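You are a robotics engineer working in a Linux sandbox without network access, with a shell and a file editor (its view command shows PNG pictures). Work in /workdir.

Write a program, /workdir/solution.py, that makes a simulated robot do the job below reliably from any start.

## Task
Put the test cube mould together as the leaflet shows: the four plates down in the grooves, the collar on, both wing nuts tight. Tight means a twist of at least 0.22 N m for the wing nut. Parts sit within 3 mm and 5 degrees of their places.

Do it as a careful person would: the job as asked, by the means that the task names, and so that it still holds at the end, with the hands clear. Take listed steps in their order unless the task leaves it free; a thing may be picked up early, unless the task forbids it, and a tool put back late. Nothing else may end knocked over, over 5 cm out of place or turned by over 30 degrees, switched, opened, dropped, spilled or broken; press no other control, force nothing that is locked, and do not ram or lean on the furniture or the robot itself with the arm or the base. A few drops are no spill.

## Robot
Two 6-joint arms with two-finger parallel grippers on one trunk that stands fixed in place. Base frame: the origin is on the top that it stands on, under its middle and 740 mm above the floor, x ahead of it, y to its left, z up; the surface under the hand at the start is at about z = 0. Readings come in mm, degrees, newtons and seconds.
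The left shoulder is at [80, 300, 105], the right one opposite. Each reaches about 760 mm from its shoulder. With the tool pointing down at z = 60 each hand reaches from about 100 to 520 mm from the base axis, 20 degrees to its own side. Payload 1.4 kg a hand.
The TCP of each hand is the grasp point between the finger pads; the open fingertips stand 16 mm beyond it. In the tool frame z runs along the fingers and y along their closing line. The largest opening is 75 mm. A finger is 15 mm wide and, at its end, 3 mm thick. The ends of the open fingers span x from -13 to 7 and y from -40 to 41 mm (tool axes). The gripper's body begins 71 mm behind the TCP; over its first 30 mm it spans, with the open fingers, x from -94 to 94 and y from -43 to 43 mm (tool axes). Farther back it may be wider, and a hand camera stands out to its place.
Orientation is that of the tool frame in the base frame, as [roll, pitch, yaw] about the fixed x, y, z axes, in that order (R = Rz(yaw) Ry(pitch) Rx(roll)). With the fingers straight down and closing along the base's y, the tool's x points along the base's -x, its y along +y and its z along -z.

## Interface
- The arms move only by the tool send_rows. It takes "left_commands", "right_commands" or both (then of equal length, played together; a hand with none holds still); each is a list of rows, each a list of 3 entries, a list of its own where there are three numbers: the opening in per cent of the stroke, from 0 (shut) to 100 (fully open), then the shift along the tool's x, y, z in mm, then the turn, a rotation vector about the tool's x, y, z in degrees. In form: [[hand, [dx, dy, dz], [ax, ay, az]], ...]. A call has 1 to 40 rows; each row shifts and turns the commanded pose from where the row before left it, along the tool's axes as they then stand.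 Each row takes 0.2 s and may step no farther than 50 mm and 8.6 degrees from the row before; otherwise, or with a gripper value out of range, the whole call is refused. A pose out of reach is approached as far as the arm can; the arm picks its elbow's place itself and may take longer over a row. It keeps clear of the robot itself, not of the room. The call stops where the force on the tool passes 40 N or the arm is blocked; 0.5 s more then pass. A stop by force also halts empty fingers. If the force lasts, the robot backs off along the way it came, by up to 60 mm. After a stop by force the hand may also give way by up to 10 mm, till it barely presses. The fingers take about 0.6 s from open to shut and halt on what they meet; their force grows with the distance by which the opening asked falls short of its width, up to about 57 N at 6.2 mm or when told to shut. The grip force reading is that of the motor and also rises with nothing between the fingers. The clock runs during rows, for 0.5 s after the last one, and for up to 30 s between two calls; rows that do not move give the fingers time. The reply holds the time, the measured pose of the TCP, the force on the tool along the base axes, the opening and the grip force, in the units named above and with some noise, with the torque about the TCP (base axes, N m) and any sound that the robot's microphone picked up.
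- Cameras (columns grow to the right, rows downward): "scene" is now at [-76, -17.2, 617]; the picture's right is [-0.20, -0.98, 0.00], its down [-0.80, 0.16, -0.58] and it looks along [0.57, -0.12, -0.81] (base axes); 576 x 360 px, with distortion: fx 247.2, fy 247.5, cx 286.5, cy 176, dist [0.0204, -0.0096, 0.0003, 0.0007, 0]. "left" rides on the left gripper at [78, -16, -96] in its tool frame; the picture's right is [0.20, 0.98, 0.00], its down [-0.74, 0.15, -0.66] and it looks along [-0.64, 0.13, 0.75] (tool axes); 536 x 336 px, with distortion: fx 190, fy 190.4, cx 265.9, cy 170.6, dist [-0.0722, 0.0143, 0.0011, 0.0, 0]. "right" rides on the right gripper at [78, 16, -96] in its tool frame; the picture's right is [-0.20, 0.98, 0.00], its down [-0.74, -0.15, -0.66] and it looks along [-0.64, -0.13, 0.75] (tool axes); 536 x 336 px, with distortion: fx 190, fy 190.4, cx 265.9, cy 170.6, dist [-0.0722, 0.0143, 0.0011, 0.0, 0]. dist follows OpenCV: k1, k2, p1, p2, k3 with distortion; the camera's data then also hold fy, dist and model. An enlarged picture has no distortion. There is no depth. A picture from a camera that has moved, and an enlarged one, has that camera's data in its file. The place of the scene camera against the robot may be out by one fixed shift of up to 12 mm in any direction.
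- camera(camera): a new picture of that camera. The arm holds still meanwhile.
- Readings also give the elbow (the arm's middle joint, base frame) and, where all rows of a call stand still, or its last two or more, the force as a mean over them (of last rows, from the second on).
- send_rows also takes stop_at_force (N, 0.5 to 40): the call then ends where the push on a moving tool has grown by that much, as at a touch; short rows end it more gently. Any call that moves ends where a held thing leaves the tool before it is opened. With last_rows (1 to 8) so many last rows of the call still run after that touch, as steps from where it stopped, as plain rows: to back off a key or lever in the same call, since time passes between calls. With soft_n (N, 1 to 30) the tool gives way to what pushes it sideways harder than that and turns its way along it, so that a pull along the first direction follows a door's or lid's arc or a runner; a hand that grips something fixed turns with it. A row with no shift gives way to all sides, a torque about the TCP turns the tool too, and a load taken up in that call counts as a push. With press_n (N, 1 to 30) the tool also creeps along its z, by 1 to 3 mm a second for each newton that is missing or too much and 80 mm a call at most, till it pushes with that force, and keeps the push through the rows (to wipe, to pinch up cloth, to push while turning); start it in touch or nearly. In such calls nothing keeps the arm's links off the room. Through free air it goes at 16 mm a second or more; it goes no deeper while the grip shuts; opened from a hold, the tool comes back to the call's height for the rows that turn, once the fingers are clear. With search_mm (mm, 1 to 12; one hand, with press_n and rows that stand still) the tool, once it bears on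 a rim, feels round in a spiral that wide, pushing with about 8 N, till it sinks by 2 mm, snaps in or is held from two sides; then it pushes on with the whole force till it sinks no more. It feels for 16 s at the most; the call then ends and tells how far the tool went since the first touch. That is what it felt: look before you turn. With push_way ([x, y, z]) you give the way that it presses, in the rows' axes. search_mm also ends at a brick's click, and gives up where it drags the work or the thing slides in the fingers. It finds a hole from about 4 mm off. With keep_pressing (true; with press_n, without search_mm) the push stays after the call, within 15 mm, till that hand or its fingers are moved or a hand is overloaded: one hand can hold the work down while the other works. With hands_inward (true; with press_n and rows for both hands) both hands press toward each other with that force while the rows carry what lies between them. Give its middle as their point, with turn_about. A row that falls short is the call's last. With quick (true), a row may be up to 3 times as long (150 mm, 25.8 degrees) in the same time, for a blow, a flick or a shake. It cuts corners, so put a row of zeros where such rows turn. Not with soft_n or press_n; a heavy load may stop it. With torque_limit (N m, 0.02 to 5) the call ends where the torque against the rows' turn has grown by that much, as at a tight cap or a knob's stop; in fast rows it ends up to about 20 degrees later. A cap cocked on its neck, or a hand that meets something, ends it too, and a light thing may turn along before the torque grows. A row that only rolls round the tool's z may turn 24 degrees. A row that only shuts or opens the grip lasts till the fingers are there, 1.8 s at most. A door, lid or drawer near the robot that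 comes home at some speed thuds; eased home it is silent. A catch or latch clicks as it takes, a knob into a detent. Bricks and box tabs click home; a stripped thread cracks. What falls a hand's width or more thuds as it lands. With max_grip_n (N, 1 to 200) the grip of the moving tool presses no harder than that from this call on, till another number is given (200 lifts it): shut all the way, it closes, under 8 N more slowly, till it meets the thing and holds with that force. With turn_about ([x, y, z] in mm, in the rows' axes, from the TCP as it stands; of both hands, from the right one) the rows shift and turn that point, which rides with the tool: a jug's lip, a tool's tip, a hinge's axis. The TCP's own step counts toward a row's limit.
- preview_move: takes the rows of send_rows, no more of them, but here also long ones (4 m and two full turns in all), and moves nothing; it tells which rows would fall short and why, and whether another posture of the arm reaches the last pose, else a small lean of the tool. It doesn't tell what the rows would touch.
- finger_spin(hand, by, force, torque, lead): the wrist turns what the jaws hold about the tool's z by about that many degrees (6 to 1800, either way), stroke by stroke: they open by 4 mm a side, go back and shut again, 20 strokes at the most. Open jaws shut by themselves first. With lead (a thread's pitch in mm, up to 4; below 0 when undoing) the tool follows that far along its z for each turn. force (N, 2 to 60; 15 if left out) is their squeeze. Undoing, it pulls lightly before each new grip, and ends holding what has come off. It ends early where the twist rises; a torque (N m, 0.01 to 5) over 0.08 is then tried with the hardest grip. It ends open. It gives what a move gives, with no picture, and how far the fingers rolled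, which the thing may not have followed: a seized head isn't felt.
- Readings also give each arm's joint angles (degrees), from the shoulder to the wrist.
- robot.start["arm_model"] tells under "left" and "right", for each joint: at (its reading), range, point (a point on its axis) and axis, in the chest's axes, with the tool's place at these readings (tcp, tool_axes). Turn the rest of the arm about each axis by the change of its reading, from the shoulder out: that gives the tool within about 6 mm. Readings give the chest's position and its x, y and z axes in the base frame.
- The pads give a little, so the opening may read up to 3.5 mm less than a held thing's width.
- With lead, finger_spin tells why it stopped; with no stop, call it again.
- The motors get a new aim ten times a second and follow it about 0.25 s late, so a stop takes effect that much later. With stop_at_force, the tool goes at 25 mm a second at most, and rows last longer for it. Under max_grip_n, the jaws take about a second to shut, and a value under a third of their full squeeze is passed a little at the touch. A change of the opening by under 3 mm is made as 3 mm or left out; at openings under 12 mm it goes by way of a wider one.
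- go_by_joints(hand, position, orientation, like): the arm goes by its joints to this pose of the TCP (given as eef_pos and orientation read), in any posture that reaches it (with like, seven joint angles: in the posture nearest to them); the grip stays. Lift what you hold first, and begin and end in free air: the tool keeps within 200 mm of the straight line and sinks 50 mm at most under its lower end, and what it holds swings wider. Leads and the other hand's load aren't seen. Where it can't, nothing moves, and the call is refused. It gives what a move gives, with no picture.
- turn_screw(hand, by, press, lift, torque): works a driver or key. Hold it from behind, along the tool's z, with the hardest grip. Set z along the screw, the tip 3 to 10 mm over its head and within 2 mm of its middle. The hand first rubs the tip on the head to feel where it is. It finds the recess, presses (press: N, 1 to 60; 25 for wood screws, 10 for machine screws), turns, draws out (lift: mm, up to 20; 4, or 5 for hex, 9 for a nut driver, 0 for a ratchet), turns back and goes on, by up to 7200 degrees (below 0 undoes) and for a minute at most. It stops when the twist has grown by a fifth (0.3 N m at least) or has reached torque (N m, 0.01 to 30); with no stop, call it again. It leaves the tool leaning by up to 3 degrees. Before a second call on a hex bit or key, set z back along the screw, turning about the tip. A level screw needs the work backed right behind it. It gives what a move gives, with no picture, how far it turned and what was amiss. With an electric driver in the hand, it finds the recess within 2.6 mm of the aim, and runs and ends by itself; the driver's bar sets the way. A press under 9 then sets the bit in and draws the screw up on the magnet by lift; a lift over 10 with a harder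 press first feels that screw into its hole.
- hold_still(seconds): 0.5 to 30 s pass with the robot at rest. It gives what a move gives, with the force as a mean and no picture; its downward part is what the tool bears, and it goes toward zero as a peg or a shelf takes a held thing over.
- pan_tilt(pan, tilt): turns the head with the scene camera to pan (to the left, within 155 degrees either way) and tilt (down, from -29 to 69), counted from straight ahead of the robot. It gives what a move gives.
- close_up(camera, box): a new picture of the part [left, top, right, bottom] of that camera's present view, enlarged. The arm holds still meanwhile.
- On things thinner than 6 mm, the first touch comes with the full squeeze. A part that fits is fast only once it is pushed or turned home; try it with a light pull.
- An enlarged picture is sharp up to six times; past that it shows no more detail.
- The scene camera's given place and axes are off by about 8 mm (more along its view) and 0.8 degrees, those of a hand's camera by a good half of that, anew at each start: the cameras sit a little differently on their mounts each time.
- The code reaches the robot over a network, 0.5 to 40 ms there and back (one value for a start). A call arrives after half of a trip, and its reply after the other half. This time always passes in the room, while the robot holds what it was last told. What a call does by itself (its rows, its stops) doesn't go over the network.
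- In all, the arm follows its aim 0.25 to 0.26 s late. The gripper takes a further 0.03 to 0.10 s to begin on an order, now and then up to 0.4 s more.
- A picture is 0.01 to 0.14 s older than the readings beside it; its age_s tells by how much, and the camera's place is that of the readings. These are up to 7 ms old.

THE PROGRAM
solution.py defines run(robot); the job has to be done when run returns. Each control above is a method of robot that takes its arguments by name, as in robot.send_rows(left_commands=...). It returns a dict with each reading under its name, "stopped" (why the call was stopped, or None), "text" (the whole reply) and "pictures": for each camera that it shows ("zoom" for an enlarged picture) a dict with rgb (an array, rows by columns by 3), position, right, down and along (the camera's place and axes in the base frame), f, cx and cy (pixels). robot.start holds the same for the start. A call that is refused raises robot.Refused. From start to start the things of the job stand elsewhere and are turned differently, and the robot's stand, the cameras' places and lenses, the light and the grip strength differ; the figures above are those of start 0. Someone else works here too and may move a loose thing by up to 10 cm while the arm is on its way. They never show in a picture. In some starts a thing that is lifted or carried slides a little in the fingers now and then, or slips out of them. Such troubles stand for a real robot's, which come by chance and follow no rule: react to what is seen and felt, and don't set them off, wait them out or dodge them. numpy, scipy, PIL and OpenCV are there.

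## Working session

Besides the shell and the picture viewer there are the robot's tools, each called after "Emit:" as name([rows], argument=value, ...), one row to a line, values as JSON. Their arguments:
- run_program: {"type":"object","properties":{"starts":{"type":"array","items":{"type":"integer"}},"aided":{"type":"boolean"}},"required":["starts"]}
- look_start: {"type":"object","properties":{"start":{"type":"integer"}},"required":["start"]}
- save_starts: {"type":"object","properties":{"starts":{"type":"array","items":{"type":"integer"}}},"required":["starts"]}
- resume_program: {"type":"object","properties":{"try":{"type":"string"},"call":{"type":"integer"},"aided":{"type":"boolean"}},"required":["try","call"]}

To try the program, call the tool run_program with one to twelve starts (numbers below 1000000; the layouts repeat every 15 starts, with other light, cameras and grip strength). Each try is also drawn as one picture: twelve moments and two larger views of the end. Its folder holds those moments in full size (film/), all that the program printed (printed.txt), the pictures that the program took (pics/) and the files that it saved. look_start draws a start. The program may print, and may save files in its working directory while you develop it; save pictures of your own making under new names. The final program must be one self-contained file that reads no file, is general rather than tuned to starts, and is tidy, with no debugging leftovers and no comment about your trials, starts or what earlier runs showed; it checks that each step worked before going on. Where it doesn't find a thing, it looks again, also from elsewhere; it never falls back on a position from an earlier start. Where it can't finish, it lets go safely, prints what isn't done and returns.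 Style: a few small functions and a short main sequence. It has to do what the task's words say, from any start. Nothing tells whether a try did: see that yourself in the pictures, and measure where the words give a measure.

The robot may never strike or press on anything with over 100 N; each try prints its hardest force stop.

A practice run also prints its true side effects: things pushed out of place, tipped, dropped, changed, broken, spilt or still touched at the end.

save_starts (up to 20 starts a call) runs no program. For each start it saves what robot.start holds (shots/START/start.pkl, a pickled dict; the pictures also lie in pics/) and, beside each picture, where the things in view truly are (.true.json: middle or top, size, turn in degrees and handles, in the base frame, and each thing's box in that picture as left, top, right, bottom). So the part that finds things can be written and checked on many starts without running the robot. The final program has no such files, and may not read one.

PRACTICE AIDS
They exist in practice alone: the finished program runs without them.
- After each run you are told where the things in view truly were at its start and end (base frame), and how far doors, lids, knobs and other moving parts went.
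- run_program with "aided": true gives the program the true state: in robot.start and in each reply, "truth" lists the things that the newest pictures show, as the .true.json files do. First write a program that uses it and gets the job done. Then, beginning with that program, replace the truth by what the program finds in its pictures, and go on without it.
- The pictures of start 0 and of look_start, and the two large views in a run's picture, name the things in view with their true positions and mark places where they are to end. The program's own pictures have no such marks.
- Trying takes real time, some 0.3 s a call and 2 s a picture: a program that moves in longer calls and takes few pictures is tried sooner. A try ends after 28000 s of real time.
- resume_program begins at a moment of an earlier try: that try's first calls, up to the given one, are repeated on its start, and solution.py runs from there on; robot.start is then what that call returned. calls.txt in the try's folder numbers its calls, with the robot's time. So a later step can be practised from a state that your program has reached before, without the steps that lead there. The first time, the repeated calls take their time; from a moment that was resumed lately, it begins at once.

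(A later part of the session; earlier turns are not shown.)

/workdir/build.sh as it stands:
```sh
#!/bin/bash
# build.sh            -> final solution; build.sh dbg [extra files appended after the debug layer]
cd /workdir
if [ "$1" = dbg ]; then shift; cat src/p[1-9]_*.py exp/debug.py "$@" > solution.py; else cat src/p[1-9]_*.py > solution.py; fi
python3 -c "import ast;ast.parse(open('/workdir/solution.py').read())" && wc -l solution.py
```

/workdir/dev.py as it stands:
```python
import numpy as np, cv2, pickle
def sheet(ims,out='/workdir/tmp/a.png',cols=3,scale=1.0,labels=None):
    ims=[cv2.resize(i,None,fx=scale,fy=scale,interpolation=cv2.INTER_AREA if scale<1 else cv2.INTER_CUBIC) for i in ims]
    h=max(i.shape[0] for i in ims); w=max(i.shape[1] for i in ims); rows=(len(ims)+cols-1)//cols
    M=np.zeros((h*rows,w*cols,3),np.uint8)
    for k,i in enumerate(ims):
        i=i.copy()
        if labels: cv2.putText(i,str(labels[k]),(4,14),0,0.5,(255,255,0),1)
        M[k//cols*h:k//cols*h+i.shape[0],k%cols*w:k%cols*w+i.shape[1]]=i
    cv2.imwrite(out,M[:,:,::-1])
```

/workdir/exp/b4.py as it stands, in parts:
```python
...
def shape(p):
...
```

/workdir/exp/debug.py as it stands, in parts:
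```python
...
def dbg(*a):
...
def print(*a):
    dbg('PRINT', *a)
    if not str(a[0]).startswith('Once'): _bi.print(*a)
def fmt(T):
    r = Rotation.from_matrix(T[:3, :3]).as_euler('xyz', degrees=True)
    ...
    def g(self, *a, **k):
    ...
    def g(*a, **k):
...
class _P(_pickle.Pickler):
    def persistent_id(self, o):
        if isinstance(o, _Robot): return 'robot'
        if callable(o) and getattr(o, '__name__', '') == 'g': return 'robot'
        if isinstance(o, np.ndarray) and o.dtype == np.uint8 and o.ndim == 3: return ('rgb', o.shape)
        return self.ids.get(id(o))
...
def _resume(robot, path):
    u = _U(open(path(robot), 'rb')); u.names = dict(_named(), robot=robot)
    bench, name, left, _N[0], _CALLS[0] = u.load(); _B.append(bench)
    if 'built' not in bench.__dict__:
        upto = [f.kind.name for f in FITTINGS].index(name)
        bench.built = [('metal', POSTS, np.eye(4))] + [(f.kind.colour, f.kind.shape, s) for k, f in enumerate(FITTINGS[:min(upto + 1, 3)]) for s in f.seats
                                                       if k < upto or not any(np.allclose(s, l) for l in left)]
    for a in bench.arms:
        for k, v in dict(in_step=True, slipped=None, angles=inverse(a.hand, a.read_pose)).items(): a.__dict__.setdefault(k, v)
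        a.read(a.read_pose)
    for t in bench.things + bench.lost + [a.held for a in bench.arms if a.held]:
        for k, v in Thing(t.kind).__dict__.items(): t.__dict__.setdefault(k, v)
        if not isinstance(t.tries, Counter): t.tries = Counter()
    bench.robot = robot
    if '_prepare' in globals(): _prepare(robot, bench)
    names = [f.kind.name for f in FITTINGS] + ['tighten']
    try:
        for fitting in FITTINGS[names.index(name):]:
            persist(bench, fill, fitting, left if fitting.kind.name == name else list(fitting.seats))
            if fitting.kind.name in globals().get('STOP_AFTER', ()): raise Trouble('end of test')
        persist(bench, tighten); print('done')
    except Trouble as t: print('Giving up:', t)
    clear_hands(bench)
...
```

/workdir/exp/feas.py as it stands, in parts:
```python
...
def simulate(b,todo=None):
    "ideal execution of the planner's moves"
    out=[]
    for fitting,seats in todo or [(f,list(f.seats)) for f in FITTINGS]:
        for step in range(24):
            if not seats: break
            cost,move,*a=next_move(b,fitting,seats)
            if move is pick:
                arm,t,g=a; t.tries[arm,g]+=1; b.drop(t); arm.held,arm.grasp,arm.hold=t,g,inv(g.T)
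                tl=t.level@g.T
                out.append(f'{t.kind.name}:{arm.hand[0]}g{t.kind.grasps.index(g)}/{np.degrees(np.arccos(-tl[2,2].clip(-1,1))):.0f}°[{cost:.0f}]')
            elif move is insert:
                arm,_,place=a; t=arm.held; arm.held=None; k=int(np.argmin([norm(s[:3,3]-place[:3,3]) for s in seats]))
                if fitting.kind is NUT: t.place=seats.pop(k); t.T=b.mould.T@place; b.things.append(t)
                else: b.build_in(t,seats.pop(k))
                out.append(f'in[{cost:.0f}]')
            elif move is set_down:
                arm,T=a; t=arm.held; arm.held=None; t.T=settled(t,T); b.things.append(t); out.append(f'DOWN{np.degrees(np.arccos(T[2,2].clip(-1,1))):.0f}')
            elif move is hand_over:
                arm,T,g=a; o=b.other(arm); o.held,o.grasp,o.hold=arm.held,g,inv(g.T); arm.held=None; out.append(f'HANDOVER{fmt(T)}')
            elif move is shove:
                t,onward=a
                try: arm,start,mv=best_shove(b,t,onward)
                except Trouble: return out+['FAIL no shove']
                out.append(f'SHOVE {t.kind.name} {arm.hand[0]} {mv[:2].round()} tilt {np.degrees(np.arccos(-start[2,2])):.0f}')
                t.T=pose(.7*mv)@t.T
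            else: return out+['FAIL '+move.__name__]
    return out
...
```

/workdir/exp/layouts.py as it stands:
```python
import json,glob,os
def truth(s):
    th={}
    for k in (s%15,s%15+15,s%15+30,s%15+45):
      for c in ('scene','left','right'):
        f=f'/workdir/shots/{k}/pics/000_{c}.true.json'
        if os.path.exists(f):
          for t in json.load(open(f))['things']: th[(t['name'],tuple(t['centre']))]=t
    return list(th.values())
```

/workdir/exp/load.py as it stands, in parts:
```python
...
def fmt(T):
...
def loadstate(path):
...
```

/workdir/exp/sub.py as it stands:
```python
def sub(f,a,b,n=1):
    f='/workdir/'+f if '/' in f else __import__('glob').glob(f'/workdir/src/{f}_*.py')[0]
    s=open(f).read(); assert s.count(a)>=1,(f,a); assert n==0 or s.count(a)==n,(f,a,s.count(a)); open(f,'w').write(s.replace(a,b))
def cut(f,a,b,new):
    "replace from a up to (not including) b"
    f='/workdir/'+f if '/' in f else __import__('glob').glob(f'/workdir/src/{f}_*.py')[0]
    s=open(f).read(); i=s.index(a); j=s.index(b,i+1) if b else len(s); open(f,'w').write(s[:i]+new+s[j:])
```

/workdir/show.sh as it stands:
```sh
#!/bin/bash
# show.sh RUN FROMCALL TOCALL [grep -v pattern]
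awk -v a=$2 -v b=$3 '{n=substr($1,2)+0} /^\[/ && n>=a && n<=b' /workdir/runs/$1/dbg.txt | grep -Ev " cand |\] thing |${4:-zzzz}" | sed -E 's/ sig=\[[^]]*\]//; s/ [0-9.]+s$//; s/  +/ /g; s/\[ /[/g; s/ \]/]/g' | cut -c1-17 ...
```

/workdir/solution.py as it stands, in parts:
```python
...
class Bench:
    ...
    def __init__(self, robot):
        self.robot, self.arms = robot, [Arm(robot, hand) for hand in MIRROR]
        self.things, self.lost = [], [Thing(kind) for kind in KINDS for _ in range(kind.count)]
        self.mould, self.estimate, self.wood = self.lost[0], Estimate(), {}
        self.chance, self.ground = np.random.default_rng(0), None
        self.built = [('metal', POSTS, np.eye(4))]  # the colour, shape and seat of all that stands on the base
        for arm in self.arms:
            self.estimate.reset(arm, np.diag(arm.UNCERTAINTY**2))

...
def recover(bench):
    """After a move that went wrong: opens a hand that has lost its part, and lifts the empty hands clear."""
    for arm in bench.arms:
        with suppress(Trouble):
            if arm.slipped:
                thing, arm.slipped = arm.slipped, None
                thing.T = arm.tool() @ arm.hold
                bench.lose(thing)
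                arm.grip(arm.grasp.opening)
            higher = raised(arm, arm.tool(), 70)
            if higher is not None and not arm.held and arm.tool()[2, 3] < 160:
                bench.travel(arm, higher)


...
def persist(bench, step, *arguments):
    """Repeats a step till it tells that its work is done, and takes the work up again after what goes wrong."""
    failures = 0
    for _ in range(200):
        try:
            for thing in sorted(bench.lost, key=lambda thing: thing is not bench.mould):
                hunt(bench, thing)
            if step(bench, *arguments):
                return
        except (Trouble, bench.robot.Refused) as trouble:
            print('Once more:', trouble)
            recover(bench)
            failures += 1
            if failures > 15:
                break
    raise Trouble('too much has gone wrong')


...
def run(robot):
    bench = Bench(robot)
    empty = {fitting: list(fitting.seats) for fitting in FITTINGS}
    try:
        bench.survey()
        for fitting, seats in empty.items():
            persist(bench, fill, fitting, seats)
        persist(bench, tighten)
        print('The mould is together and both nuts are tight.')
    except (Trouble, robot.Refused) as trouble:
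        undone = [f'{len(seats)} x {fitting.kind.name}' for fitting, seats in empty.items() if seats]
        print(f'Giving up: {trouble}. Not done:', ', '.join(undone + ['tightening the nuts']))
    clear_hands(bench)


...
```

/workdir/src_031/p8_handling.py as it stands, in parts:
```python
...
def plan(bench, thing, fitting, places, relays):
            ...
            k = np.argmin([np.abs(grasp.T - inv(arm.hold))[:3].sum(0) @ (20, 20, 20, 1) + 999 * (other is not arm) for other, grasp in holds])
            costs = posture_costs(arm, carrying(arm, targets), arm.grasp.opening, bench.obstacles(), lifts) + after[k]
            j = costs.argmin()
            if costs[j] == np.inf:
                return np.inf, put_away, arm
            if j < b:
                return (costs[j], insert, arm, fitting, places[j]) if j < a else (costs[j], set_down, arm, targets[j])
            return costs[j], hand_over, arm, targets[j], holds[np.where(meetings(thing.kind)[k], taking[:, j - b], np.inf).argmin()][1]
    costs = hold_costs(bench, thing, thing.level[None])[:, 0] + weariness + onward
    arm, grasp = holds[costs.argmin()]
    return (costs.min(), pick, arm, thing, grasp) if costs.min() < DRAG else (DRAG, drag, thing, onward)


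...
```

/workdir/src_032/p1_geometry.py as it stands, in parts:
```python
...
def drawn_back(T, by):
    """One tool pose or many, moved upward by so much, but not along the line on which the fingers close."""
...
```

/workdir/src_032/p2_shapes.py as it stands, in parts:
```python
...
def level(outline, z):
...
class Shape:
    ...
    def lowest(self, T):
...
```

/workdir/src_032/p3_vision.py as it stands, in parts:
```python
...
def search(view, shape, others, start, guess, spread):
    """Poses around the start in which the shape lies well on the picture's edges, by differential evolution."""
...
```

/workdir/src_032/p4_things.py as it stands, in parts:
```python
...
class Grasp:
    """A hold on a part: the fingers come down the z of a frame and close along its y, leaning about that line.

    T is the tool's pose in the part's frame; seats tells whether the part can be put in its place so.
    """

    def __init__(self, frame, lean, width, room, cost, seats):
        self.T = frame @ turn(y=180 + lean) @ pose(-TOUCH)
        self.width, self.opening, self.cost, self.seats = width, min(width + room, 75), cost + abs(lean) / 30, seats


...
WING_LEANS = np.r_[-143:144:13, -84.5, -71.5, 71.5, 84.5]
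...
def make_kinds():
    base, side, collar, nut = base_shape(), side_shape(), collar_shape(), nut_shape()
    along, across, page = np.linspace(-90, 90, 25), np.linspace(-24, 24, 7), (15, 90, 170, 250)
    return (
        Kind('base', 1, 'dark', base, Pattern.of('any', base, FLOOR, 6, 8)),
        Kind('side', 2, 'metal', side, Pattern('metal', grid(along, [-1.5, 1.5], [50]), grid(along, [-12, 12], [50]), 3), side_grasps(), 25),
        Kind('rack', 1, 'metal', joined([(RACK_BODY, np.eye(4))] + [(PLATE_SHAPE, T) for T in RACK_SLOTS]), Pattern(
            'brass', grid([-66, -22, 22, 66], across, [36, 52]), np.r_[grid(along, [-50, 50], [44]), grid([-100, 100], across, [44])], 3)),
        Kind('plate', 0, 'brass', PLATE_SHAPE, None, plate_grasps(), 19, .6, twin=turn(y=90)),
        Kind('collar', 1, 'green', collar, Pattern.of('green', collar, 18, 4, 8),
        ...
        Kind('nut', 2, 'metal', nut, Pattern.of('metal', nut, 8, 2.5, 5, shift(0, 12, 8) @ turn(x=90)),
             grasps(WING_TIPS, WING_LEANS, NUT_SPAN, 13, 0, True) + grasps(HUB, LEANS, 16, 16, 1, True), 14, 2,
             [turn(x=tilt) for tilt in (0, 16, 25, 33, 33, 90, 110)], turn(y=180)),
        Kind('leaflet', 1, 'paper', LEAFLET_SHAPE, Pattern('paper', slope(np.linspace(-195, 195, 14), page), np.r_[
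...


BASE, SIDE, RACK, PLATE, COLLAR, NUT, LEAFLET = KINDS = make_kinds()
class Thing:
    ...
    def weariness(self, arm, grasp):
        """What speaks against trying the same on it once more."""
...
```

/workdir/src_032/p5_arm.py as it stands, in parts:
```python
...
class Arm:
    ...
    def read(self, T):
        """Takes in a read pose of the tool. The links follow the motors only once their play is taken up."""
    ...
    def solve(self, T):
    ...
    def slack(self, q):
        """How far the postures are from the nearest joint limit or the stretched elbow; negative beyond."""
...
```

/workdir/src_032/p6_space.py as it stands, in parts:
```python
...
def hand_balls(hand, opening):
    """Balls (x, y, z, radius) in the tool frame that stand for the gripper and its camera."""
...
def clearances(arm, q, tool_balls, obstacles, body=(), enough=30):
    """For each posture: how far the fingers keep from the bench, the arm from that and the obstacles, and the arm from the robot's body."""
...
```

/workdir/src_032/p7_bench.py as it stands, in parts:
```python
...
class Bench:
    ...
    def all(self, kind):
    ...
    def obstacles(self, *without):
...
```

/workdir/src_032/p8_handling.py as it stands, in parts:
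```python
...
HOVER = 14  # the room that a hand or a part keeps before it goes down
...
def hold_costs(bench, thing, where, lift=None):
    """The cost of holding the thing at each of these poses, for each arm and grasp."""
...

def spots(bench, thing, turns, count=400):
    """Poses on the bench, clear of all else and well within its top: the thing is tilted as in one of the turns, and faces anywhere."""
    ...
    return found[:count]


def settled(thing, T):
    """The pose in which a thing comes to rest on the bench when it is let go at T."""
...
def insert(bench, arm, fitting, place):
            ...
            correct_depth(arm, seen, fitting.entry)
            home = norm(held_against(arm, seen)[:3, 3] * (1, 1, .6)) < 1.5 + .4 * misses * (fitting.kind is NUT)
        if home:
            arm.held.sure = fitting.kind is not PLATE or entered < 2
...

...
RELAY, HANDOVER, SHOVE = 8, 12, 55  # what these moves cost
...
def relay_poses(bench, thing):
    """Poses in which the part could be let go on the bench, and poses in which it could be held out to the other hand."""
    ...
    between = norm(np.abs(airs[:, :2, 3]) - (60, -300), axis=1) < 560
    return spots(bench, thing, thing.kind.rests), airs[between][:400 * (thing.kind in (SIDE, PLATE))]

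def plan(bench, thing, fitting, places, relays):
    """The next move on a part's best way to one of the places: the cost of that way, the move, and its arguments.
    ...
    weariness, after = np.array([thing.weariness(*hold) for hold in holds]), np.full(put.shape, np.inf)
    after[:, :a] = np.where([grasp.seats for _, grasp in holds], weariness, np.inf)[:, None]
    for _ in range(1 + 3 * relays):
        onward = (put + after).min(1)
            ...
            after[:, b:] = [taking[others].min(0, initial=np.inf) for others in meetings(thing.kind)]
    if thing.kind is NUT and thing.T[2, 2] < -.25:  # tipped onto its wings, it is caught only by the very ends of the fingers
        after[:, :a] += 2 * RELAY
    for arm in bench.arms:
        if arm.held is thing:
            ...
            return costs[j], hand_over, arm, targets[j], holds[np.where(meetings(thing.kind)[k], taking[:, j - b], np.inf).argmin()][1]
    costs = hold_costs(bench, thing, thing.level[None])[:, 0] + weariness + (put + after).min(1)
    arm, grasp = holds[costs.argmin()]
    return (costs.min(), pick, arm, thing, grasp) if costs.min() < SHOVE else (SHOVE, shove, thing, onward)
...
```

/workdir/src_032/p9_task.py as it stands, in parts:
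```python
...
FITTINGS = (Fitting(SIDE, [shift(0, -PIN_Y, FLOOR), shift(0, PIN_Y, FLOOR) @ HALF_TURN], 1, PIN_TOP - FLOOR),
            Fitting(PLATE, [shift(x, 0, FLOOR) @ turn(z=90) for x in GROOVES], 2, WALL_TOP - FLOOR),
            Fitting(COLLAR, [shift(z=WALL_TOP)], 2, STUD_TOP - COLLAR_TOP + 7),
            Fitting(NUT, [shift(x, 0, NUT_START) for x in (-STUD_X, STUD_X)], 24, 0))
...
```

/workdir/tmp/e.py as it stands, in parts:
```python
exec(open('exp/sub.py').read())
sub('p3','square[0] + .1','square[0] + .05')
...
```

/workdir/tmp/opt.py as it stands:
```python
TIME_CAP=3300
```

```bash
cd /workdir; python3 - <<'E'
import glob,re,numpy as np
old=list(range(-130,131,13)); new=list(np.r_[-143:144:13,-84.5,-71.5,71.5,84.5])
rows=[]
for f in sorted(glob.glob('runs/028_start*/dbg.txt')+glob.glob('runs/03[12]_start*/dbg.txt')):
    L=open(f).read().split('\n'); le=new if '032' in f else old; g=None; cur=None
    for l in L:
        if 'PLAN' in l:
            if cur: rows.append(cur); cur=None
            m=re.search(r' pick (\w+) nut\(.*\) g(\d+)',l)
            if m: g=int(m.group(2))
            elif ' pick ' in l: g=None
            if ' insert ' in l and g is not None:
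                lean=le[g%len(le)] if g<2*len(le) else 0; way=g//len(le)
                cur=dict(run=f.split('/')[1],at=l.split()[0],lean=lean,way=way,cost=l.split('PLAN')[1].split()[0],n=0,res='',z=[])
        elif cur and not cur['res']:
            if 'WORK nut' in l: cur['n']+=1; cur['z'].append(re.search(r'z=\[([^]]*)',l).group(1).split()[-1])
            if 'RELEASE' in l: cur['res']='released'
            if 'TROUBLE' in l: cur['res']=l.split('TROUBLE')[1]
    if cur: rows.append(cur)
for r in sorted(rows,key=lambda r:r['lean']): print(r['lean'],r['way'],r['run'],r['at'],r['cost'],r['n'],' '.join(r['z']),r['res'] if r['res']!='released' else '')
E
```

```text
-78 0 028_start31 [366 0.0 1 -4. 
-78 1 031_start48 [670 1.3 2 4.1 0.6  the nut slipped out of the fingers
-78 1 031_start49 [444 1.3 3 -6.2 2.8 -0.7 
-78 0 031_start50 [541 1.3 0   the nut slipped out of the fingers
-78 0 031_start59 [828 1.3 0   the nut slipped out of the fingers
-78.0 0 032_start55 [833 18.3 3 -5.6 3. -6.3  the nut does not show in the fingers
-78.0 0 032_start55 [866 19.3 1 -6.2  the nut does not show in the fingers
-78.0 0 032_start55 [880 26.5 2 3.2 3.6  the nut slipped out of the fingers
-78.0 0 032_start55 [979 16.3 2 2. 1.4 
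-78.0 0 032_start60 [545 17.3 2 -6.1 -0.6 
-78.0 0 032_start61 [783 6.3 1 3.4  the nut slipped out of the fingers
-78.0 0 032_start65 [481 17.3 1 3.1 
-78.0 0 032_start74 [525 17.3 1 -1.6 
-78.0 0 032_start83 [584 18.3 0   the nut slipped out of the fingers
-65 1 028_start32 [448 0.0 1 1.5 
-65 0 028_start33 [382 0.0 0   the left hand met something
-65 0 028_start33 [393 0.3 2 0.1 2.2 
-65 0 028_start33 [623 0.0 0   the left arm fell short of its aim
-65 0 028_start33 [625 0.0 0   the nut slipped out of the fingers
-65 1 031_start50 [283 1.3 2 2. -0.3 
-65.0 1 032_start47 [448 1.3 2 1.5 1.4 
-65.0 1 032_start65 [281 1.3 1 -1.6 
-52 1 028_start37 [548 0.0 1 0.4 
-52 0 028_start42 [314 0.0 1 0.6 
-52 1 031_start41 [379 1.3 2 2.4 0.1 
-52 0 031_start43 [886 1.3 4 -0.2 -0.9 1.7 2.3  the nut slipped out of the fingers
-52 1 031_start48 [492 1.3 1 0.8 
-52 1 031_start51 [854 1.3 1 1.3 
-52 1 031_start52 [545 1.3 4 1.4 1.6 -1.5 0.9 
-52.0 1 032_start57 [278 1.3 3 -0.1 1.2 -2.2 
-52.0 0 032_start61 [360 0.3 1 1.8 
-52.0 0 032_start61 [567 2.3 6 0.3 0.4 -7.1 -6.4 -6.5 1.4 
-52.0 1 032_start67 [492 1.3 1 1.3 
-52.0 0 032_start84 [548 1.3 0   the nut slipped out of the fingers
-13 0 028_start33 [425 0.0 1 -0.4 
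-13.0 0 032_start60 [592 1.3 1 -0.7 
-13.0 1 032_start83 [707 4.0 2 1.7 -0.8 
0 0 031_start43 [992 1.3 1 -0.2 
0.0 0 032_start55 [462 2.3 1 1.3 
52 0 028_start32 [283 0.0 1 3.9 
52 0 028_start36 [388 0.0 1 1.9 
52 0 028_start36 [571 0.0 2 2. -0.4 
52 0 028_start37 [342 0.0 1 4.1 
52 0 028_start40 [305 0.0 1 2.4 
52 0 028_start40 [472 7.8 1 3.9 
52 0 028_start42 [489 0.0 2 3. -1.1 
52 0 028_start44 [268 0.0 1 2. 
52 0 031_start41 [574 1.3 1 4.7 
52 0 031_start43 [272 1.3 1 3.5 
52 0 031_start49 [263 1.3 1 2. 
52 0 031_start51 [657 1.3 1 1.8 
52 0 031_start52 [376 1.3 1 2.3 
52 0 031_start59 [301 1.3 1 0.7 
52 0 031_start68 [480 1.3 1 3. 
52.0 0 032_start47 [283 1.3 1 3.1 
52.0 0 032_start57 [476 1.3 1 1.1 
52.0 0 032_start58 [300 1.3 1 2.2 
52.0 0 032_start58 [463 1.3 1 2.6 
52.0 0 032_start66 [381 1.3 1 4.6 
52.0 0 032_start66 [565 1.3 1 1.3 
52.0 0 032_start67 [304 1.3 1 2.5 
52.0 0 032_start83 [365 1.3 1 1.8 
65 0 028_start30 [359 0.0 1 -0.1 
65 0 031_start45 [356 1.3 1 3.2 
65 0 031_start69 [305 1.3 1 -0. 
65.0 0 032_start60 [353 1.3 1 0.9 
71.5 1 032_start74 [304 17.3 0   the right arm finds no free way
71.5 1 032_start74 [304 21.3 1 1.9 
71.5 0 032_start84 [322 1.3 1 2.7 
78 1 028_start31 [621 1.6 1 3.1 
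78 1 031_start46 [567 2.4 1 4.1 
78 1 031_start50 [582 5.3 0   the nut slipped out of the fingers
```

```bash
cd /workdir; ./show.sh 032_start61 556 810 'settle|swing| line |traces|fit#|hunt gives|held moved|text:|grip ' | cut -c1-150; echo; ./show.sh 032_start61 985 1069 'settle|swing| line |traces|fit#|hunt gives|held moved|text:|grip left [35]|grip right [35]' | cut -c1-190
```

```text
[564 t1462] TOUCH aim 2.5 at 7.5
[567 t1465] PLAN 2.3 insert left (120.0,0.0,85.5|0.0,0.0,-165.0)
[575 t1483] SIGHT [-1.2 0.5 6.7 -0. 0.3 -0.4] ekf [-1.2 -0.9 6.4 -0. 0.3 -0.1]
[579 t1503] WORK nut to -6 False z=[3.7 0.8 0.3] first=[1. -0. 3.7 -0. -0.4 0.1] last=[-1.2 0.7 0.3 0.5 0.7 0.]
[580 t1503] SIGHT [-1.7 0.4 0.7 0.4 0.9 -0.3] ekf [-1.8 -0.8 0.5 0.3 1. 0.1]
[580 t1503] DEPTH [-1.9 1.3 0.7 0.4 0.9 -0.3]
[583 t1508] SIGHT [0.3 0.4 6.6 -0. 0.1 -0.5] ekf [0.3 -1. 6.3 -0.1 0.1 -0.1]
[587 t1528] WORK nut to -6 False z=[1.7 0.5 0.4] first=[0.6 -0.6 1.7 -0.1 0.1 -0.1] last=[-0.1 2.2 0.4 1.1 0.3 0.1]
[588 t1528] SIGHT [-0.9 2.2 0.8 1.1 0.9 -0.] ekf [-1.2 0.8 0.3 1. 1. 0.4]
[588 t1528] DEPTH [-1.1 3.1 0.7 1.1 0.9 -0.]
[592 t1534] SIGHT [-0.3 1. 7.6 -0.2 0. -0.4] ekf [-0.6 -0.2 7.3 -0.2 0. -0.]
[598 t1578] WORK nut to -6 True z=[3.5 1. -0.5 -3.7 -5.5 -7.1] first=[-0.1 0.5 3.5 -0.2 0.1 -0.1] last=[3.3 -1.3 -7.1 -0.2 -1.1 0.3]
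[599 t1578] SIGHT [2.7 -1.4 -8. -0.9 -1.1 -0.7] ekf [2.5 -3.3 -7.3 -0.8 -0.9 -0.5]
[599 t1578] DEPTH [2.7 -1.4 -8. -0.9 -1.1 -0.7]
[604 t1584] SIGHT [0.5 0.6 6.4 0. 0.4 -0.6] ekf [0. -0.6 6.6 0. 0.5 -0.2]
[609 t1612] WORK nut to -6 True z=[2.8 0.8 -3.4 -6.4] first=[-0.9 0.4 2.8 -0.1 0.3 -0.1] last=[2.5 -0.9 -6.4 -0.1 -0.7 -0.3]
[610 t1612] SIGHT [2.9 -1.6 -6.8 0. -0.9 -0.7] ekf [2.7 -3.6 -6.2 0.1 -0.8 -0.5]
[610 t1612] DEPTH [2.9 -1.6 -6.8 0. -0.9 -0.7]
[614 t1619] SIGHT [0.5 0.9 6.8 0.1 -0.5 -0.6] ekf [-0.2 -0.5 7.2 0.1 -0.3 -0.2]
[618 t1639] WORK nut to -6 True z=[4.1 -1.1 -6.5] first=[-0.3 -0.1 4.1 -0.1 0.4 0.1] last=[3.2 -0.7 -6.5 -0. -0.8 0.1]
[619 t1639] SIGHT [2.7 -2.1 -6.2 -0.2 -0.5 -0.3] ekf [2.2 -4.5 -5.8 -0.2 -0.3 -0.]
[619 t1639] DEPTH [2.7 -2.1 -6.2 -0.2 -0.5 -0.3]
[623 t1645] SIGHT [0.7 0.7 7.4 -0.1 -0. -0.6] ekf [-0.2 -0.8 7. -0.2 0.1 -0.2]
[626 t1664] WORK nut to -6 False z=[3.3 1.4 1.4] first=[0.5 0.6 3.3 0. 0.1 -0.3] last=[0.4 1.9 1.4 0.9 0.3 -0.2]
[627 t1664] SIGHT [0.3 1.3 1.1 1.1 0.2 0.5] ekf [-0.1 -0.6 1.3 1. 0.4 0.9]
[627 t1664] DEPTH [0. 2.5 1. 1.1 0.2 0.5]
[627 t1664] RELEASE left (466.9,239.4,84.6|0.0,-0.1,-171.4) base(347.4,252.7,-0.6|-0.1,0.1,-6.4)
[631 t1670] TROUBLE the nut is not where it was
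[631 t1670] PRINT Once more: the nut is not where it was
[632 t1673] HUNT nut(466.9,239.4,84.6|0.0,-0.1,-171.4)
[647 t1704] VERDICT#256 at [481.2 325.9 12.] merit 1.08 score 0.71 (479.0,319.0,10.9|-113.0,-0.1,-41.7) mid [486.3 327.1 6.3]
[647 t1704] PLAN shove nut(479.0,319.0,10.9|-113.0,-0.1,-41.7) 
[647 t1704] SHOVE left (515.8,318.5,20.6|-170.7,25.9,147.9) [-132.5 51.4 0.]
[659 t1746] TOUCH aim -2.0 at 0.3
[663 t1761] HUNT nut(386.2,356.6,9.6|-114.2,0.1,-42.1)
[680 t1792] VERDICT#263 at [449.6 361.2 12.] merit 1.08 score 0.69 (444.3,353.8,11.5|-115.0,0.4,-64.9) mid [454. 358.4 6.5]
[680 t1792] PLAN shove nut(444.3,353.8,11.5|-115.0,0.4,-64.9) 
[680 t1792] SHOVE left (470.4,335.6,20.8|173.8,28.4,161.4) [-51.1 56. 0.]
[693 t1835] TOUCH aim -3.5 at -2.0
[696 t1845] HUNT nut(409.3,394.8,11.0|-114.3,-0.4,-65.2)
[709 t1873] VERDICT#266 at [446.2 397.1 12.] merit 1.11 score 0.75 (437.6,394.2,11.2|-114.7,0.3,-72.2) mid [447.8 397.5 6.3]
[709 t1873] PLAN shove nut(437.6,394.2,11.2|-114.7,0.3,-72.2) 
[709 t1873] SHOVE left (424.9,422.5,26.3|173.4,-43.0,-66.6) [60.9 -47.4 0.]
[719 t1914] TOUCH aim 2.5 at 6.5
[722 t1924] HUNT nut(478.0,358.3,9.1|-115.4,-1.1,-71.6)
[736 t1951] VERDICT#270 at [447.3 392.9 12.] merit 1.00 score 0.73 (440.5,390.8,11.3|-114.8,0.6,-71.7) mid [450.7 394.2 6.3]
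[736 t1951] PLAN shove nut(440.5,390.8,11.3|-114.8,0.6,-71.7) 
[736 t1951] SHOVE left (476.7,371.9,19.1|179.6,-1.8,-179.8) [-39.1 35.9 0.]
[749 t1999] TOUCH aim -3.5 at -1.5
[752 t2007] HUNT nut(410.9,415.4,10.6|-114.7,-0.0,-72.1)
[765 t2031] VERDICT#274 at [428.4 406.6 12.] merit 1.04 score 0.68 (418.1,407.9,7.7|-90.2,-7.6,-99.9) mid [429.8 405.8 7.6]
[765 t2031] PLAN 13.2 pick left nut(418.1,407.9,7.7|-90.2,-7.6,-99.9) g5
[780 t2076] TOUCH aim -2.0 at 2.5
[783 t2080] PLAN 6.3 insert left (120.0,0.0,85.5|0.0,0.0,-165.0)
[792 t2099] SIGHT [-1.1 1.8 6.5 -0.5 -0.2 -0.3] ekf [0.1 -0.2 5.6 -0.7 -0.2 -0.2]
[795 t2111] WORK nut to -6 False z=[4. 3.4] first=[0.6 1. 4. 0.4 0. -0.] last=[0.9 1.9 3.4 0.8 -0.5 0.2]
[796 t2111] SIGHT [1.3 1. 3.6 1.7 0.5 0.1] ekf [1.8 -0. 2.6 1.6 0.4 0.2]
[796 t2111] DEPTH [3. -5.5 1.2 1.7 0.5 0.1]
[801 t2118] SIGHT [-0.1 1.8 6.7 2.6 0.3 -0.3] ekf [0.2 0.6 6.1 2.4 0.3 0.2]
[804 t2124] STOPPED send_rows stopped in row 7 (left hand): the held thing left the tool; the commanded pose is now the measured one
[804 t2124] TROUBLE the nut slipped out of the fingers
[804 t2124] PRINT Once more: the nut slipped out of the fingers
[807 t2128] HUNT nut(465.0,241.3,85.5|0.1,-1.3,-173.1)

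[985 t2541] NUT 120 gap 0.52 off [0. 0.1 0.2 0.1 -0. 0.9] 
[991 t2550] grip left 0 -> 14.6 force 51.8
[992 t2553] SCREW left (466.5,239.6,77.7|-0.1,-0.1,-104.9) want 91.34965783596398 step 7.5 -> 89.9 False twist [0.07, 0.18, 0.06] -> [0.07, -0.05, 0.24] dz -0.3 w 14.6 F=
[994 t2557] HOME nut
[998 t2560] NUT 120 gap 0.20 off [-0.1 0.3 0.1 -0.1 -0.1 1.6] 
[1001 t2565] grip left 0 -> 14.6 force 52.1
[1002 t2575] STOPPED send_rows stopped in row 30 (left hand): the torque grew by the amount asked; the commanded pose is now the measured one
[1002 t2575] SCREW left (466.5,239.6,77.4|0.1,-0.1,166.8) want 60 step 2 -> 51.1 True twist [-0.01, -0.05, -0.1] -> [-0.17, 0.06, -0.08] dz 0.4 w 14.6 F=[2.3 0.9 0.8]
[1009 t2590] NUT -120 gap 0.20 off [0.1 -0.3 1. 0.2 -0.2 0.2] 
[1016 t2600] grip left 0 -> 14.6 force 52.2
[1017 t2607] SCREW left (227.9,266.3,77.7|0.0,0.1,54.3) want 60 step 2 -> 58.9 False twist [0.02, -0.04, 0.04] -> [0.19, -0.03, 0.19] dz -0.2 w 14.6 F=[-2.7 1.2 0.3]
[1023 t2614] NUT -120 gap -0.00 off [0.2 0. 1.4 0.9 -0.1 8.8] 
[1026 t2619] grip left 0 -> 14.6 force 51.8
[1027 t2629] STOPPED send_rows stopped in row 28 (left hand): the torque grew by the amount asked; the commanded pose is now the measured one
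[1027 t2629] SCREW left (227.9,266.2,77.5|-0.1,0.1,4.2) want 60 step 2 -> 48.6 True twist [0.04, -0.08, -0.02] -> [-0.13, 0.37, 0.09] dz -0.2 w 14.6 F=[1.5 0.7 1.1]
[1033 t2642] NUT 120 gap 0.03 off [-0.4 -0.1 -0.3 0. 0.2 24.7] 
[1040 t2653] grip left 0 -> 37.7 force 52.1
[1041 t2657] STOPPED send_rows stopped in row 12 (left hand): the held thing left the tool; the commanded pose is now the measured one
[1041 t2657] SCREW left (466.4,239.6,77.2|0.1,-0.0,140.5) want 60 step 2 -> 22.7 True twist [0.15, 0.32, 0.12] -> [0.28, 0.16, -0.09] dz 2.0 w 10.2 F=[0.1 -1.1 0.6]
[1041 t2657] TROUBLE the fingers slid off the nut
[1043 t2661] PRINT Once more: the fingers slid off the nut
[1048 t2671] NUT 120 gap -0.05 off [-0.2 0. 0.7 -0.3 -0.2 26.3] 
[1052 t2678] grip left 0 -> 14.6 force 52.1
[1053 t2684] STOPPED send_rows stopped in row 17 (left hand): the torque grew by the amount asked; the commanded pose is now the measured one
[1053 t2684] SCREW left (466.4,239.6,77.1|0.1,-0.0,144.0) want 60 step 2 -> 26.4 True twist [0.02, 0.07, 0.03] -> [-0.14, 0.25, 0.12] dz 0.1 w 14.6 F=[2. 1.4 0.2]
[1059 t2696] NUT -120 gap -0.17 off [0. 0.3 1.9 -0.2 -0.1 20.6] 
[1064 t2704] grip left 0 -> 14.6 force 51.8
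[1065 t2708] STOPPED send_rows stopped in row 14 (left hand): the torque grew by the amount asked; the commanded pose is now the measured one
[1065 t2708] SCREW left (227.9,266.3,77.4|-0.1,0.1,-23.7) want 60 step 2 -> 22.1 True twist [-0.12, 0.02, -0.02] -> [-0.15, 0.18, 0.05] dz 0.0 w 14.6 F=[-2.2 1.3 -1.4]
[1067 t2712] PRINT The mould is together and both nuts are tight.
[1069 t2722] cal left [-2. 0.2 -0.9 2.1 -0.3 2.6 0.2 -0. -0.1 -0. -0.2 -2.3 0.1 -0. 0.1 -0.1 -0.1 0.3] gap [0.3 1.5 0.1 1.7 1.6 5.2]
[1069 t2722] cal right [0.6 -0. 0.1 -1.6 -1.4 2.3 0.3 0.1 0.1 0.3 -1.3 2.5 0. 0. 0. 0. 0. -0.] gap [0.1 2.1 0.5 3.1 4.6 3.5]
[1069 t2722] real
```

```bash
cd /workdir; ls runs/032_start61/states | awk '{n=$1+0} n>=600 && n<=800' | tr '\n' ' '; python3 - <<'E'
exec(open('exp/load.py').read())
for p in ('032_start61/states/0647_nut1.pkl','032_start61/states/0709_nut1.pkl','032_start55/states/0793_nut1.pkl','032_start55/states/0927_nut1.pkl'):
    b=loadstate(p)
    t=[t for t in b.all(NUT) if t.place is None][0]
    print(p,fmt(t.T),fmt(t.level),t.shape.lowest(t.T).round(1),list(t.tries.values()))
    hc=hold_costs(b,t,t.level[None])[:,0]
    for k,(arm,g) in enumerate(product(b.arms,NUT.grasps)):
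        T=t.level@g.T
        tilt=np.degrees(np.arccos(-T[2,2])); n=k%len(NUT.grasps)
        if tilt<45 and arm.slack(arm.solve(T))>-8 and n<54:
            q=arm.solve(np.array([T,drawn_back(T,28)]))
            c=np.array(clearances(arm,q,hand_balls(arm.hand,g.opening),b.obstacles(t),[],20)).min(1)
            print('  ',arm.hand,n,WING_LEANS[n%27],f'tilt {tilt:.0f} cost {hc[k]:.1f} slack {arm.slack(q).min():.1f} clear {c} weary {t.weariness(arm,g):.1f}')
E
```

```text
0632_nut1R.pkl 0647_nut1.pkl 0663_nut1R.pkl 0680_nut1.pkl 0696_nut1R.pkl 0709_nut1.pkl 0722_nut1R.pkl 0736_nut1.pkl 0752_nut1R.pkl 0765_nut1.pkl 0783_nut1.pkl 032_start61/states/0647_nut1.pkl (479.0,319.0,10.9|-113.0,-0.1,-41.7) (479.0,319.0,10.9|-113.0,-0.0,-41.7) -0.2 [1, 2]
   left 0 -143.0 tilt 30 cost inf slack 22.7 clear [ -1.44 -28.75  20.  ] weary 3.0
   left 1 -130.0 tilt 17 cost inf slack 18.0 clear [ -0.86 -16.02  20.  ] weary 3.0
   left 2 -117.0 tilt 4 cost 2.2 slack 12.2 clear [-0.09  6.95 20.  ] weary 3.0
   left 3 -104.0 tilt 9 cost inf slack -0.5 clear [-0.57 -7.37 20.  ] weary 3.0
032_start61/states/0709_nut1.pkl (437.6,394.2,11.2|-114.7,0.3,-72.2) (437.6,394.2,11.2|-114.7,0.0,-72.2) -0.0 [1, 2]
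   left 0 -143.0 tilt 28 cost 2.4 slack 27.1 clear [-1.51 20.   20.  ] weary 3.0
   left 1 -130.0 tilt 15 cost 2.2 slack 21.0 clear [-0.9 20.  20. ] weary 3.0
   left 2 -117.0 tilt 2 cost 1.9 slack 13.9 clear [-0.12 20.   20.  ] weary 3.0
   left 3 -104.0 tilt 11 cost inf slack -4.1 clear [-0.83 19.52 20.  ] weary 3.0
032_start55/states/0793_nut1.pkl (231.6,530.1,11.0|-112.1,-0.5,107.8) (231.6,530.2,11.0|-112.1,-0.0,107.8) -0.0 [1]
   left 4 -91.0 tilt 21 cost inf slack -5.0 clear [-1.11 20.   20.  ] weary 0.3
   left 5 -78.0 tilt 34 cost inf slack 0.4 clear [-1.83 20.   20.  ] weary 0.3
   left 23 -84.5 tilt 28 cost inf slack -2.2 clear [-1.5 20.  20. ] weary 0.3
   left 24 -71.5 tilt 41 cost inf slack 2.6 clear [-8.18 16.26 20.  ] weary 0.3
   left 44 78.0 tilt 34 cost 1.3 slack 32.2 clear [-1.27 20.   20.  ] weary 0.3
   left 45 91.0 tilt 21 cost 1.5 slack 33.4 clear [-0.75 20.   20.  ] weary 0.3
   left 46 104.0 tilt 8 cost 1.7 slack 30.0 clear [-0.04 20.   20.  ] weary 0.3
   left 47 117.0 tilt 5 cost 1.9 slack 26.4 clear [ 0.07 20.   20.  ] weary 0.3
   left 48 130.0 tilt 18 cost 2.2 slack 17.3 clear [-0.91 20.   20.  ] weary 0.3
   left 49 143.0 tilt 31 cost 2.6 slack 5.6 clear [-1.68 20.   20.  ] weary 0.3
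   left 52 71.5 tilt 41 cost 1.2 slack 27.4 clear [-1.45  8.18 20.  ] weary 0.3
   left 53 84.5 tilt 28 cost 1.4 slack 35.1 clear [-1.04 20.   20.  ] weary 0.3
032_start55/states/0927_nut1.pkl (333.8,65.3,11.0|-113.3,-0.2,-96.3) (333.8,65.3,11.0|-113.3,-0.0,-96.3) -0.1 [1, 4]
   left 0 -143.0 tilt 30 cost 3.4 slack 28.9 clear [-1.4   5.22 20.  ] weary 8.3
   left 1 -130.0 tilt 17 cost 3.5 slack 24.3 clear [-0.81  4.6  20.  ] weary 8.3
   left 2 -117.0 tilt 4 cost 4.8 slack 19.3 clear [-0.04  2.64 20.  ] weary 8.3
   left 3 -104.0 tilt 9 cost 5.8 slack 12.3 clear [-0.55  1.41 20.  ] weary 8.3
   left 4 -91.0 tilt 22 cost inf slack -6.5 clear [-1.46  1.25 20.  ] weary 8.3
   right 0 -143.0 tilt 30 cost 3.4 slack 16.7 clear [-1.4   5.22 20.  ] weary 0.0
   right 1 -130.0 tilt 17 cost 3.5 slack 12.3 clear [-0.81  4.6  20.  ] weary 0.0
   right 2 -117.0 tilt 4 cost 4.9 slack 6.4 clear [-0.04  2.64 20.  ] weary 0.0
   right 3 -104.0 tilt 9 cost inf slack -99.0 clear [nan nan nan] weary 0.0
   right 45 91.0 tilt 22 cost inf slack -14.3 clear [-1.08  4.01 20.  ] weary 0.0
   right 46 104.0 tilt 9 cost inf slack -1.5 clear [-0.39  4.47 20.  ] weary 0.0
   right 47 117.0 tilt 4 cost 4.7 slack 3.4 clear [-0.11  5.06 20.  ] weary 0.0
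   right 48 130.0 tilt 17 cost 3.0 slack 7.2 clear [-1.1  5.6 20. ] weary 0.0
   right 49 143.0 tilt 30 cost 3.2 slack 9.9 clear [-1.89  5.54 20.  ] weary 0.0
```

```bash
cd /workdir; python3 - <<'E'
exec(open('exp/load.py').read())
for p in ('032_start55/states/0793_nut1.pkl','032_start61/states/0709_nut1.pkl'):
    bench=b=loadstate(p)
    thing=t=[t for t in b.all(NUT) if t.place is None][0]
    fitting=FITTINGS[3]; places=[fitting.seats[1]@w for w in fitting.ways]
    holds, goals = list(product(bench.arms, thing.kind.grasps)), bench.mould.level @ places
    rests, airs = relay_poses(bench, thing)
    print(p,len(rests),len(airs),Counter(np.degrees(np.arccos(rests[:,2,2])).round()))
    targets, a, b = np.r_[goals, rests, airs], len(goals), len(goals) + len(rests)
    lifts = HOVER + np.where(np.arange(len(targets)) < a, fitting.entry, thing.kind.depth)
    put = hold_costs(bench, thing, targets, lifts)
    again = hold_costs(bench, thing, np.reshape([settled(thing, T) for T in rests], rests.shape))
    tl=np.degrees(np.arccos(rests[:,2,2])).round()
    for k,(arm,g) in enumerate(holds):
        n=k%len(NUT.grasps)
        if n<54 and abs(WING_LEANS[n%27])>45 and arm.hand=='left':
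            print(arm.hand,n,WING_LEANS[n%27],'goal %.1f'%put[k,:a].min(),' '.join(f'{int(x)}:{put[k,a:b][tl==x].min():.1f}({np.isfinite(put[k,a:b][tl==x]).sum()})' for x in np.unique(tl) if np.isfinite(put[k,a:b][tl==x]).any()),'| again113 %.1f'%again[k][tl>80].min())
    r=plan(bench,thing,fitting,places,True); print(r[0],r[1].__name__)
    break
E
```

```text
032_start55/states/0793_nut1.pkl 400 0 Counter({np.float64(33.0): 118, np.float64(25.0): 64, np.float64(16.0): 56, np.float64(110.0): 55, np.float64(90.0): 50, np.float64(0.0): 47, np.float64(nan): 1, np.float64(nan): 1, np.float64(nan): 1, np.float64(nan): 1, np.float64(nan): 1, np.float64(nan): 1, np.float64(nan): 1, np.float64(nan): 1, np.float64(nan): 1, np.float64(nan): 1})
left 0 -143.0 goal inf  | again113 inf
left 1 -130.0 goal inf  | again113 inf
left 2 -117.0 goal inf  | again113 inf
left 3 -104.0 goal inf  | again113 inf
left 4 -91.0 goal inf  | again113 inf
left 5 -78.0 goal 1.3  | again113 inf
left 6 -65.0 goal 1.1  | again113 inf
left 7 -52.0 goal 0.9  | again113 inf
left 15 52.0 goal 0.9 16:0.9(19) 25:0.9(30) 33:0.9(47) 90:0.9(19) | again113 inf
left 16 65.0 goal 3.3 25:1.1(25) 33:1.1(36) 90:1.1(22) | again113 inf
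left 17 78.0 goal inf 33:1.3(19) 90:1.3(26) 110:1.3(31) | again113 1.3
left 18 91.0 goal inf 90:1.5(29) 110:1.5(32) | again113 1.5
left 19 104.0 goal inf 90:1.7(21) 110:1.7(34) | again113 1.7
left 20 117.0 goal inf 90:1.9(16) 110:1.9(31) | again113 1.9
left 21 130.0 goal inf 110:2.2(23) | again113 2.2
left 22 143.0 goal inf 110:2.4(17) | again113 2.4
left 23 -84.5 goal inf  | again113 inf
left 24 -71.5 goal 1.2  | again113 inf
left 25 71.5 goal inf 33:1.2(26) 90:1.2(24) 110:1.2(26) | again113 2.0
left 26 84.5 goal inf 90:1.4(31) 110:1.4(31) | again113 1.4
left 27 -143.0 goal inf 110:2.4(23) | again113 2.4
left 28 -130.0 goal inf 90:2.2(17) 110:2.2(25) | again113 2.2
left 29 -117.0 goal inf 90:1.9(20) 110:1.9(29) | again113 1.9
left 30 -104.0 goal inf 90:1.7(23) 110:1.7(27) | again113 1.7
left 31 -91.0 goal inf 90:1.5(18) 110:1.5(26) | again113 1.5
left 32 -78.0 goal 1.3 33:1.3(42) 90:1.3(19) 110:1.3(20) | again113 1.3
left 33 -65.0 goal 1.1 16:5.3(21) 25:1.1(31) 33:1.1(54) 90:1.1(16) | again113 inf
left 34 -52.0 goal 0.9 16:0.9(29) 25:0.9(35) 33:0.9(59) 90:0.9(8) | again113 inf
left 42 52.0 goal 0.9  | again113 inf
left 43 65.0 goal 3.3  | again113 inf
left 44 78.0 goal inf  | again113 inf
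left 45 91.0 goal inf  | again113 inf
left 46 104.0 goal inf  | again113 inf
left 47 117.0 goal inf  | again113 inf
left 48 130.0 goal inf  | again113 inf
left 49 143.0 goal inf  | again113 inf
left 50 -84.5 goal inf 90:1.4(18) 110:1.4(24) | again113 1.4
left 51 -71.5 goal 1.2 25:1.3(27) 33:1.2(50) 90:1.2(16) | again113 inf
left 52 71.5 goal inf  | again113 inf
left 53 84.5 goal inf  | again113 inf
55 shove<stdin>:8: RuntimeWarning: invalid value encountered in arccos
<stdin>:13: RuntimeWarning: invalid value encountered in arccos
```

```bash
cd /workdir
python3 - <<'E'
exec(open('exp/sub.py').read())
sub('p4',"""    T is the tool's pose in the part's frame; seats tells whether the part can be put in its place so.
""","""    T is the tool's pose in the part's frame, and seating what it costs to put the part in its place so:
    a camera that hangs low hardly tells where the part is over that place.
""")
sub('p4',"""        self.width, self.opening, self.cost, self.seats = width, min(width + room, 75), cost + abs(lean) / 30, seats
""","""        self.width, self.opening, self.cost = width, min(width + room, 75), cost + abs(lean) / 30
        self.seating = np.inf if not seats else 0 if lean > -45 else -lean / 3
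""")
sub('p4',"for tilt in (0, 16, 25, 33, 33, 90, 110)]","for tilt in (-110, -90, -33, -25, -14, 0, 14, 25, 33, 90, 110)]")
sub('p8',"""    after[:, :a] = np.where([grasp.seats for _, grasp in holds], weariness, np.inf)[:, None]
""","""    after[:, :a] = (weariness + [grasp.seating for _, grasp in holds])[:, None]
""")
sub('p8',"""    if thing.kind is NUT and thing.T[2, 2] < -.25:  # tipped onto its wings, it is caught only by the very ends of the fingers
        after[:, :a] += 2 * RELAY
""","")
sub('p8',"+ weariness + (put + after).min(1)\n","+ weariness + onward\n")
sub('p8',"* (1, 1, .6)) < 1.5 + .4 * misses * (fitting.kind is NUT)\n","* (1, 1, .6)) < 1.5\n")
sub('p8',"    return spots(bench, thing, thing.kind.rests), airs","    return spots(bench, thing, thing.kind.rests, 350 + 50 * len(thing.kind.rests)), airs")
sub('p8',"def spots(bench, thing, turns, count=400):","def spots(bench, thing, turns, count):")
E
cat > exp/feasn.py <<'E'
exec(open('exp/feas.py').read().split("if __name__")[0])
for s in sys.argv[1:]:
    t0=time.time(); b=loadstate(f'{s}/states/*_nut2.pkl')
    print(s,' '.join(simulate(b,[(FITTINGS[3],list(FITTINGS[3].seats))])),f'{time.time()-t0:.0f}s',flush=True)
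E
sed -i 's/g{t.kind.grasps.index(g)}\/{/g{t.kind.grasps.index(g)}({(np.r_[WING_LEANS,WING_LEANS,LEANS,LEANS][t.kind.grasps.index(g)] if t.kind is NUT else 0):.0f})\/{/' exp/feas.py
(python3 - 032_start{60,61,47,65,66,67} 031_start48 < exp/feasn.py > tmp/f1.txt 2>&1 &) ; python3 - 032_start{83,84,55,57,58,74} 031_start{49,41} < exp/feasn.py 2>&1 | cut -c1-400; sleep 15; cat tmp/f1.txt
```

```text
032_start83 nut:rg15(52)/39°[2] in[1] SHOVE nut l [77. 92.] tilt 19 nut:lg15(52)/38°[2] in[1] 11s
032_start84 nut:lg25(72)/19°[3] in[1] nut:rg17(78)/11°[14] DOWN33 nut:rg11(0)/0°[1] in[2] 16s
032_start55 nut:lg15(52)/38°[2] in[1] nut:lg15(52)/38°[10] DOWN14 nut:lg38(0)/0°[1] in[2] 15s
032_start57 nut:rg15(52)/38°[2] in[1] nut:rg15(52)/38°[2] in[1] 3s
032_start58 nut:lg15(52)/39°[2] in[1] nut:lg15(52)/37°[2] in[1] 3s
032_start74 nut:lg15(52)/34°[2] in[1] nut:rg29(-117)/28°[24] DOWN90 nut:rg17(78)/35°[3] in[2] 17s
031_start49 nut:rg15(52)/38°[2] in[1] nut:lg51(-72)/21°[11] DOWN25 nut:lg38(0)/0°[1] in[2] 15s
031_start41 nut:lg15(52)/38°[2] in[1] nut:lg34(-52)/38°[11] DOWN14 nut:lg36(-26)/26°[2] in[2] 16s
032_start60 nut:lg16(65)/26°[2] in[1] SHOVE nut r [   6. -102.] tilt 44 nut:lg16(65)/25°[2] in[2] 11s
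032_start61 nut:lg31(-91)/3°[23] DOWN90 nut:lg25(72)/42°[4] in[2] nut:lg50(-84)/5°[31] DOWN90 nut:lg17(78)/35°[13] DOWN33 nut:lg38(0)/0°[3] in[4] 42s
032_start47 nut:lg15(52)/38°[2] in[1] nut:lg33(-65)/24°[11] DOWN25 nut:rg38(0)/0°[0] in[1] 15s
032_start65 nut:lg25(72)/18°[2] in[1] SHOVE nut l [-59.  76.] tilt 28 nut:lg34(-52)/37°[10] DOWN14 nut:lg38(0)/0°[1] in[2] 20s
032_start66 nut:lg15(52)/37°[2] in[1] nut:rg15(52)/38°[2] in[1] 3s
032_start67 nut:lg15(52)/38°[2] in[1] nut:lg15(52)/38°[4] in[3] 3s
```

```bash
cd /workdir; python3 - <<'E'
exec(open('exp/sub.py').read())
sub('p7',"""        self.chance, self.ground = np.random.default_rng(0), None
""","""        self.chance, self.ground = np.random.default_rng(0), None
        self.mishaps = Trouble, robot.Refused, ValueError  # the last is that of a fit or a search with nothing to go on
""")
sub('p9',"except (Trouble, bench.robot.Refused) as trouble:","except bench.mishaps as trouble:",2)
sub('p9',"except (Trouble, robot.Refused) as trouble:","except bench.mishaps as trouble:")
sub('p8',"""        with suppress(Trouble):
            if arm.slipped:""","""        with suppress(*bench.mishaps):
            if arm.slipped:""")
sub('exp/debug.py',"""    dbg('PRINT', *a)
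""","""    dbg('PRINT', *a)
    if isinstance(a[-1], ValueError): dbg('Traceback', ''.join(_tb.format_exception(a[-1])))
""")
sub('exp/debug.py',"    bench.robot = robot\n","    bench.robot = robot; bench.mishaps = Trouble, robot.Refused, ValueError\n")
sub('exp/debug.py',"        if isinstance(o, _Robot): return 'robot'\n","        if isinstance(o, _Robot) or _B and o is _B[0].robot.Refused: return 'robot'\n")
E
python3 --version; ./build.sh dbg tmp/opt.py; rm -rf src_033; cp -r src src_033; python3 -c "
import importlib.util,time
t=time.time();s=importlib.util.spec_from_file_location('s','/workdir/solution.py');import os;os.chdir('/workdir/tmp');m=importlib.util.module_from_spec(s);s.loader.exec_module(m);print('ok',time.time()-t)"
```

```text
Python 3.13.15
2397 solution.py
ok 0.5439696311950684
```

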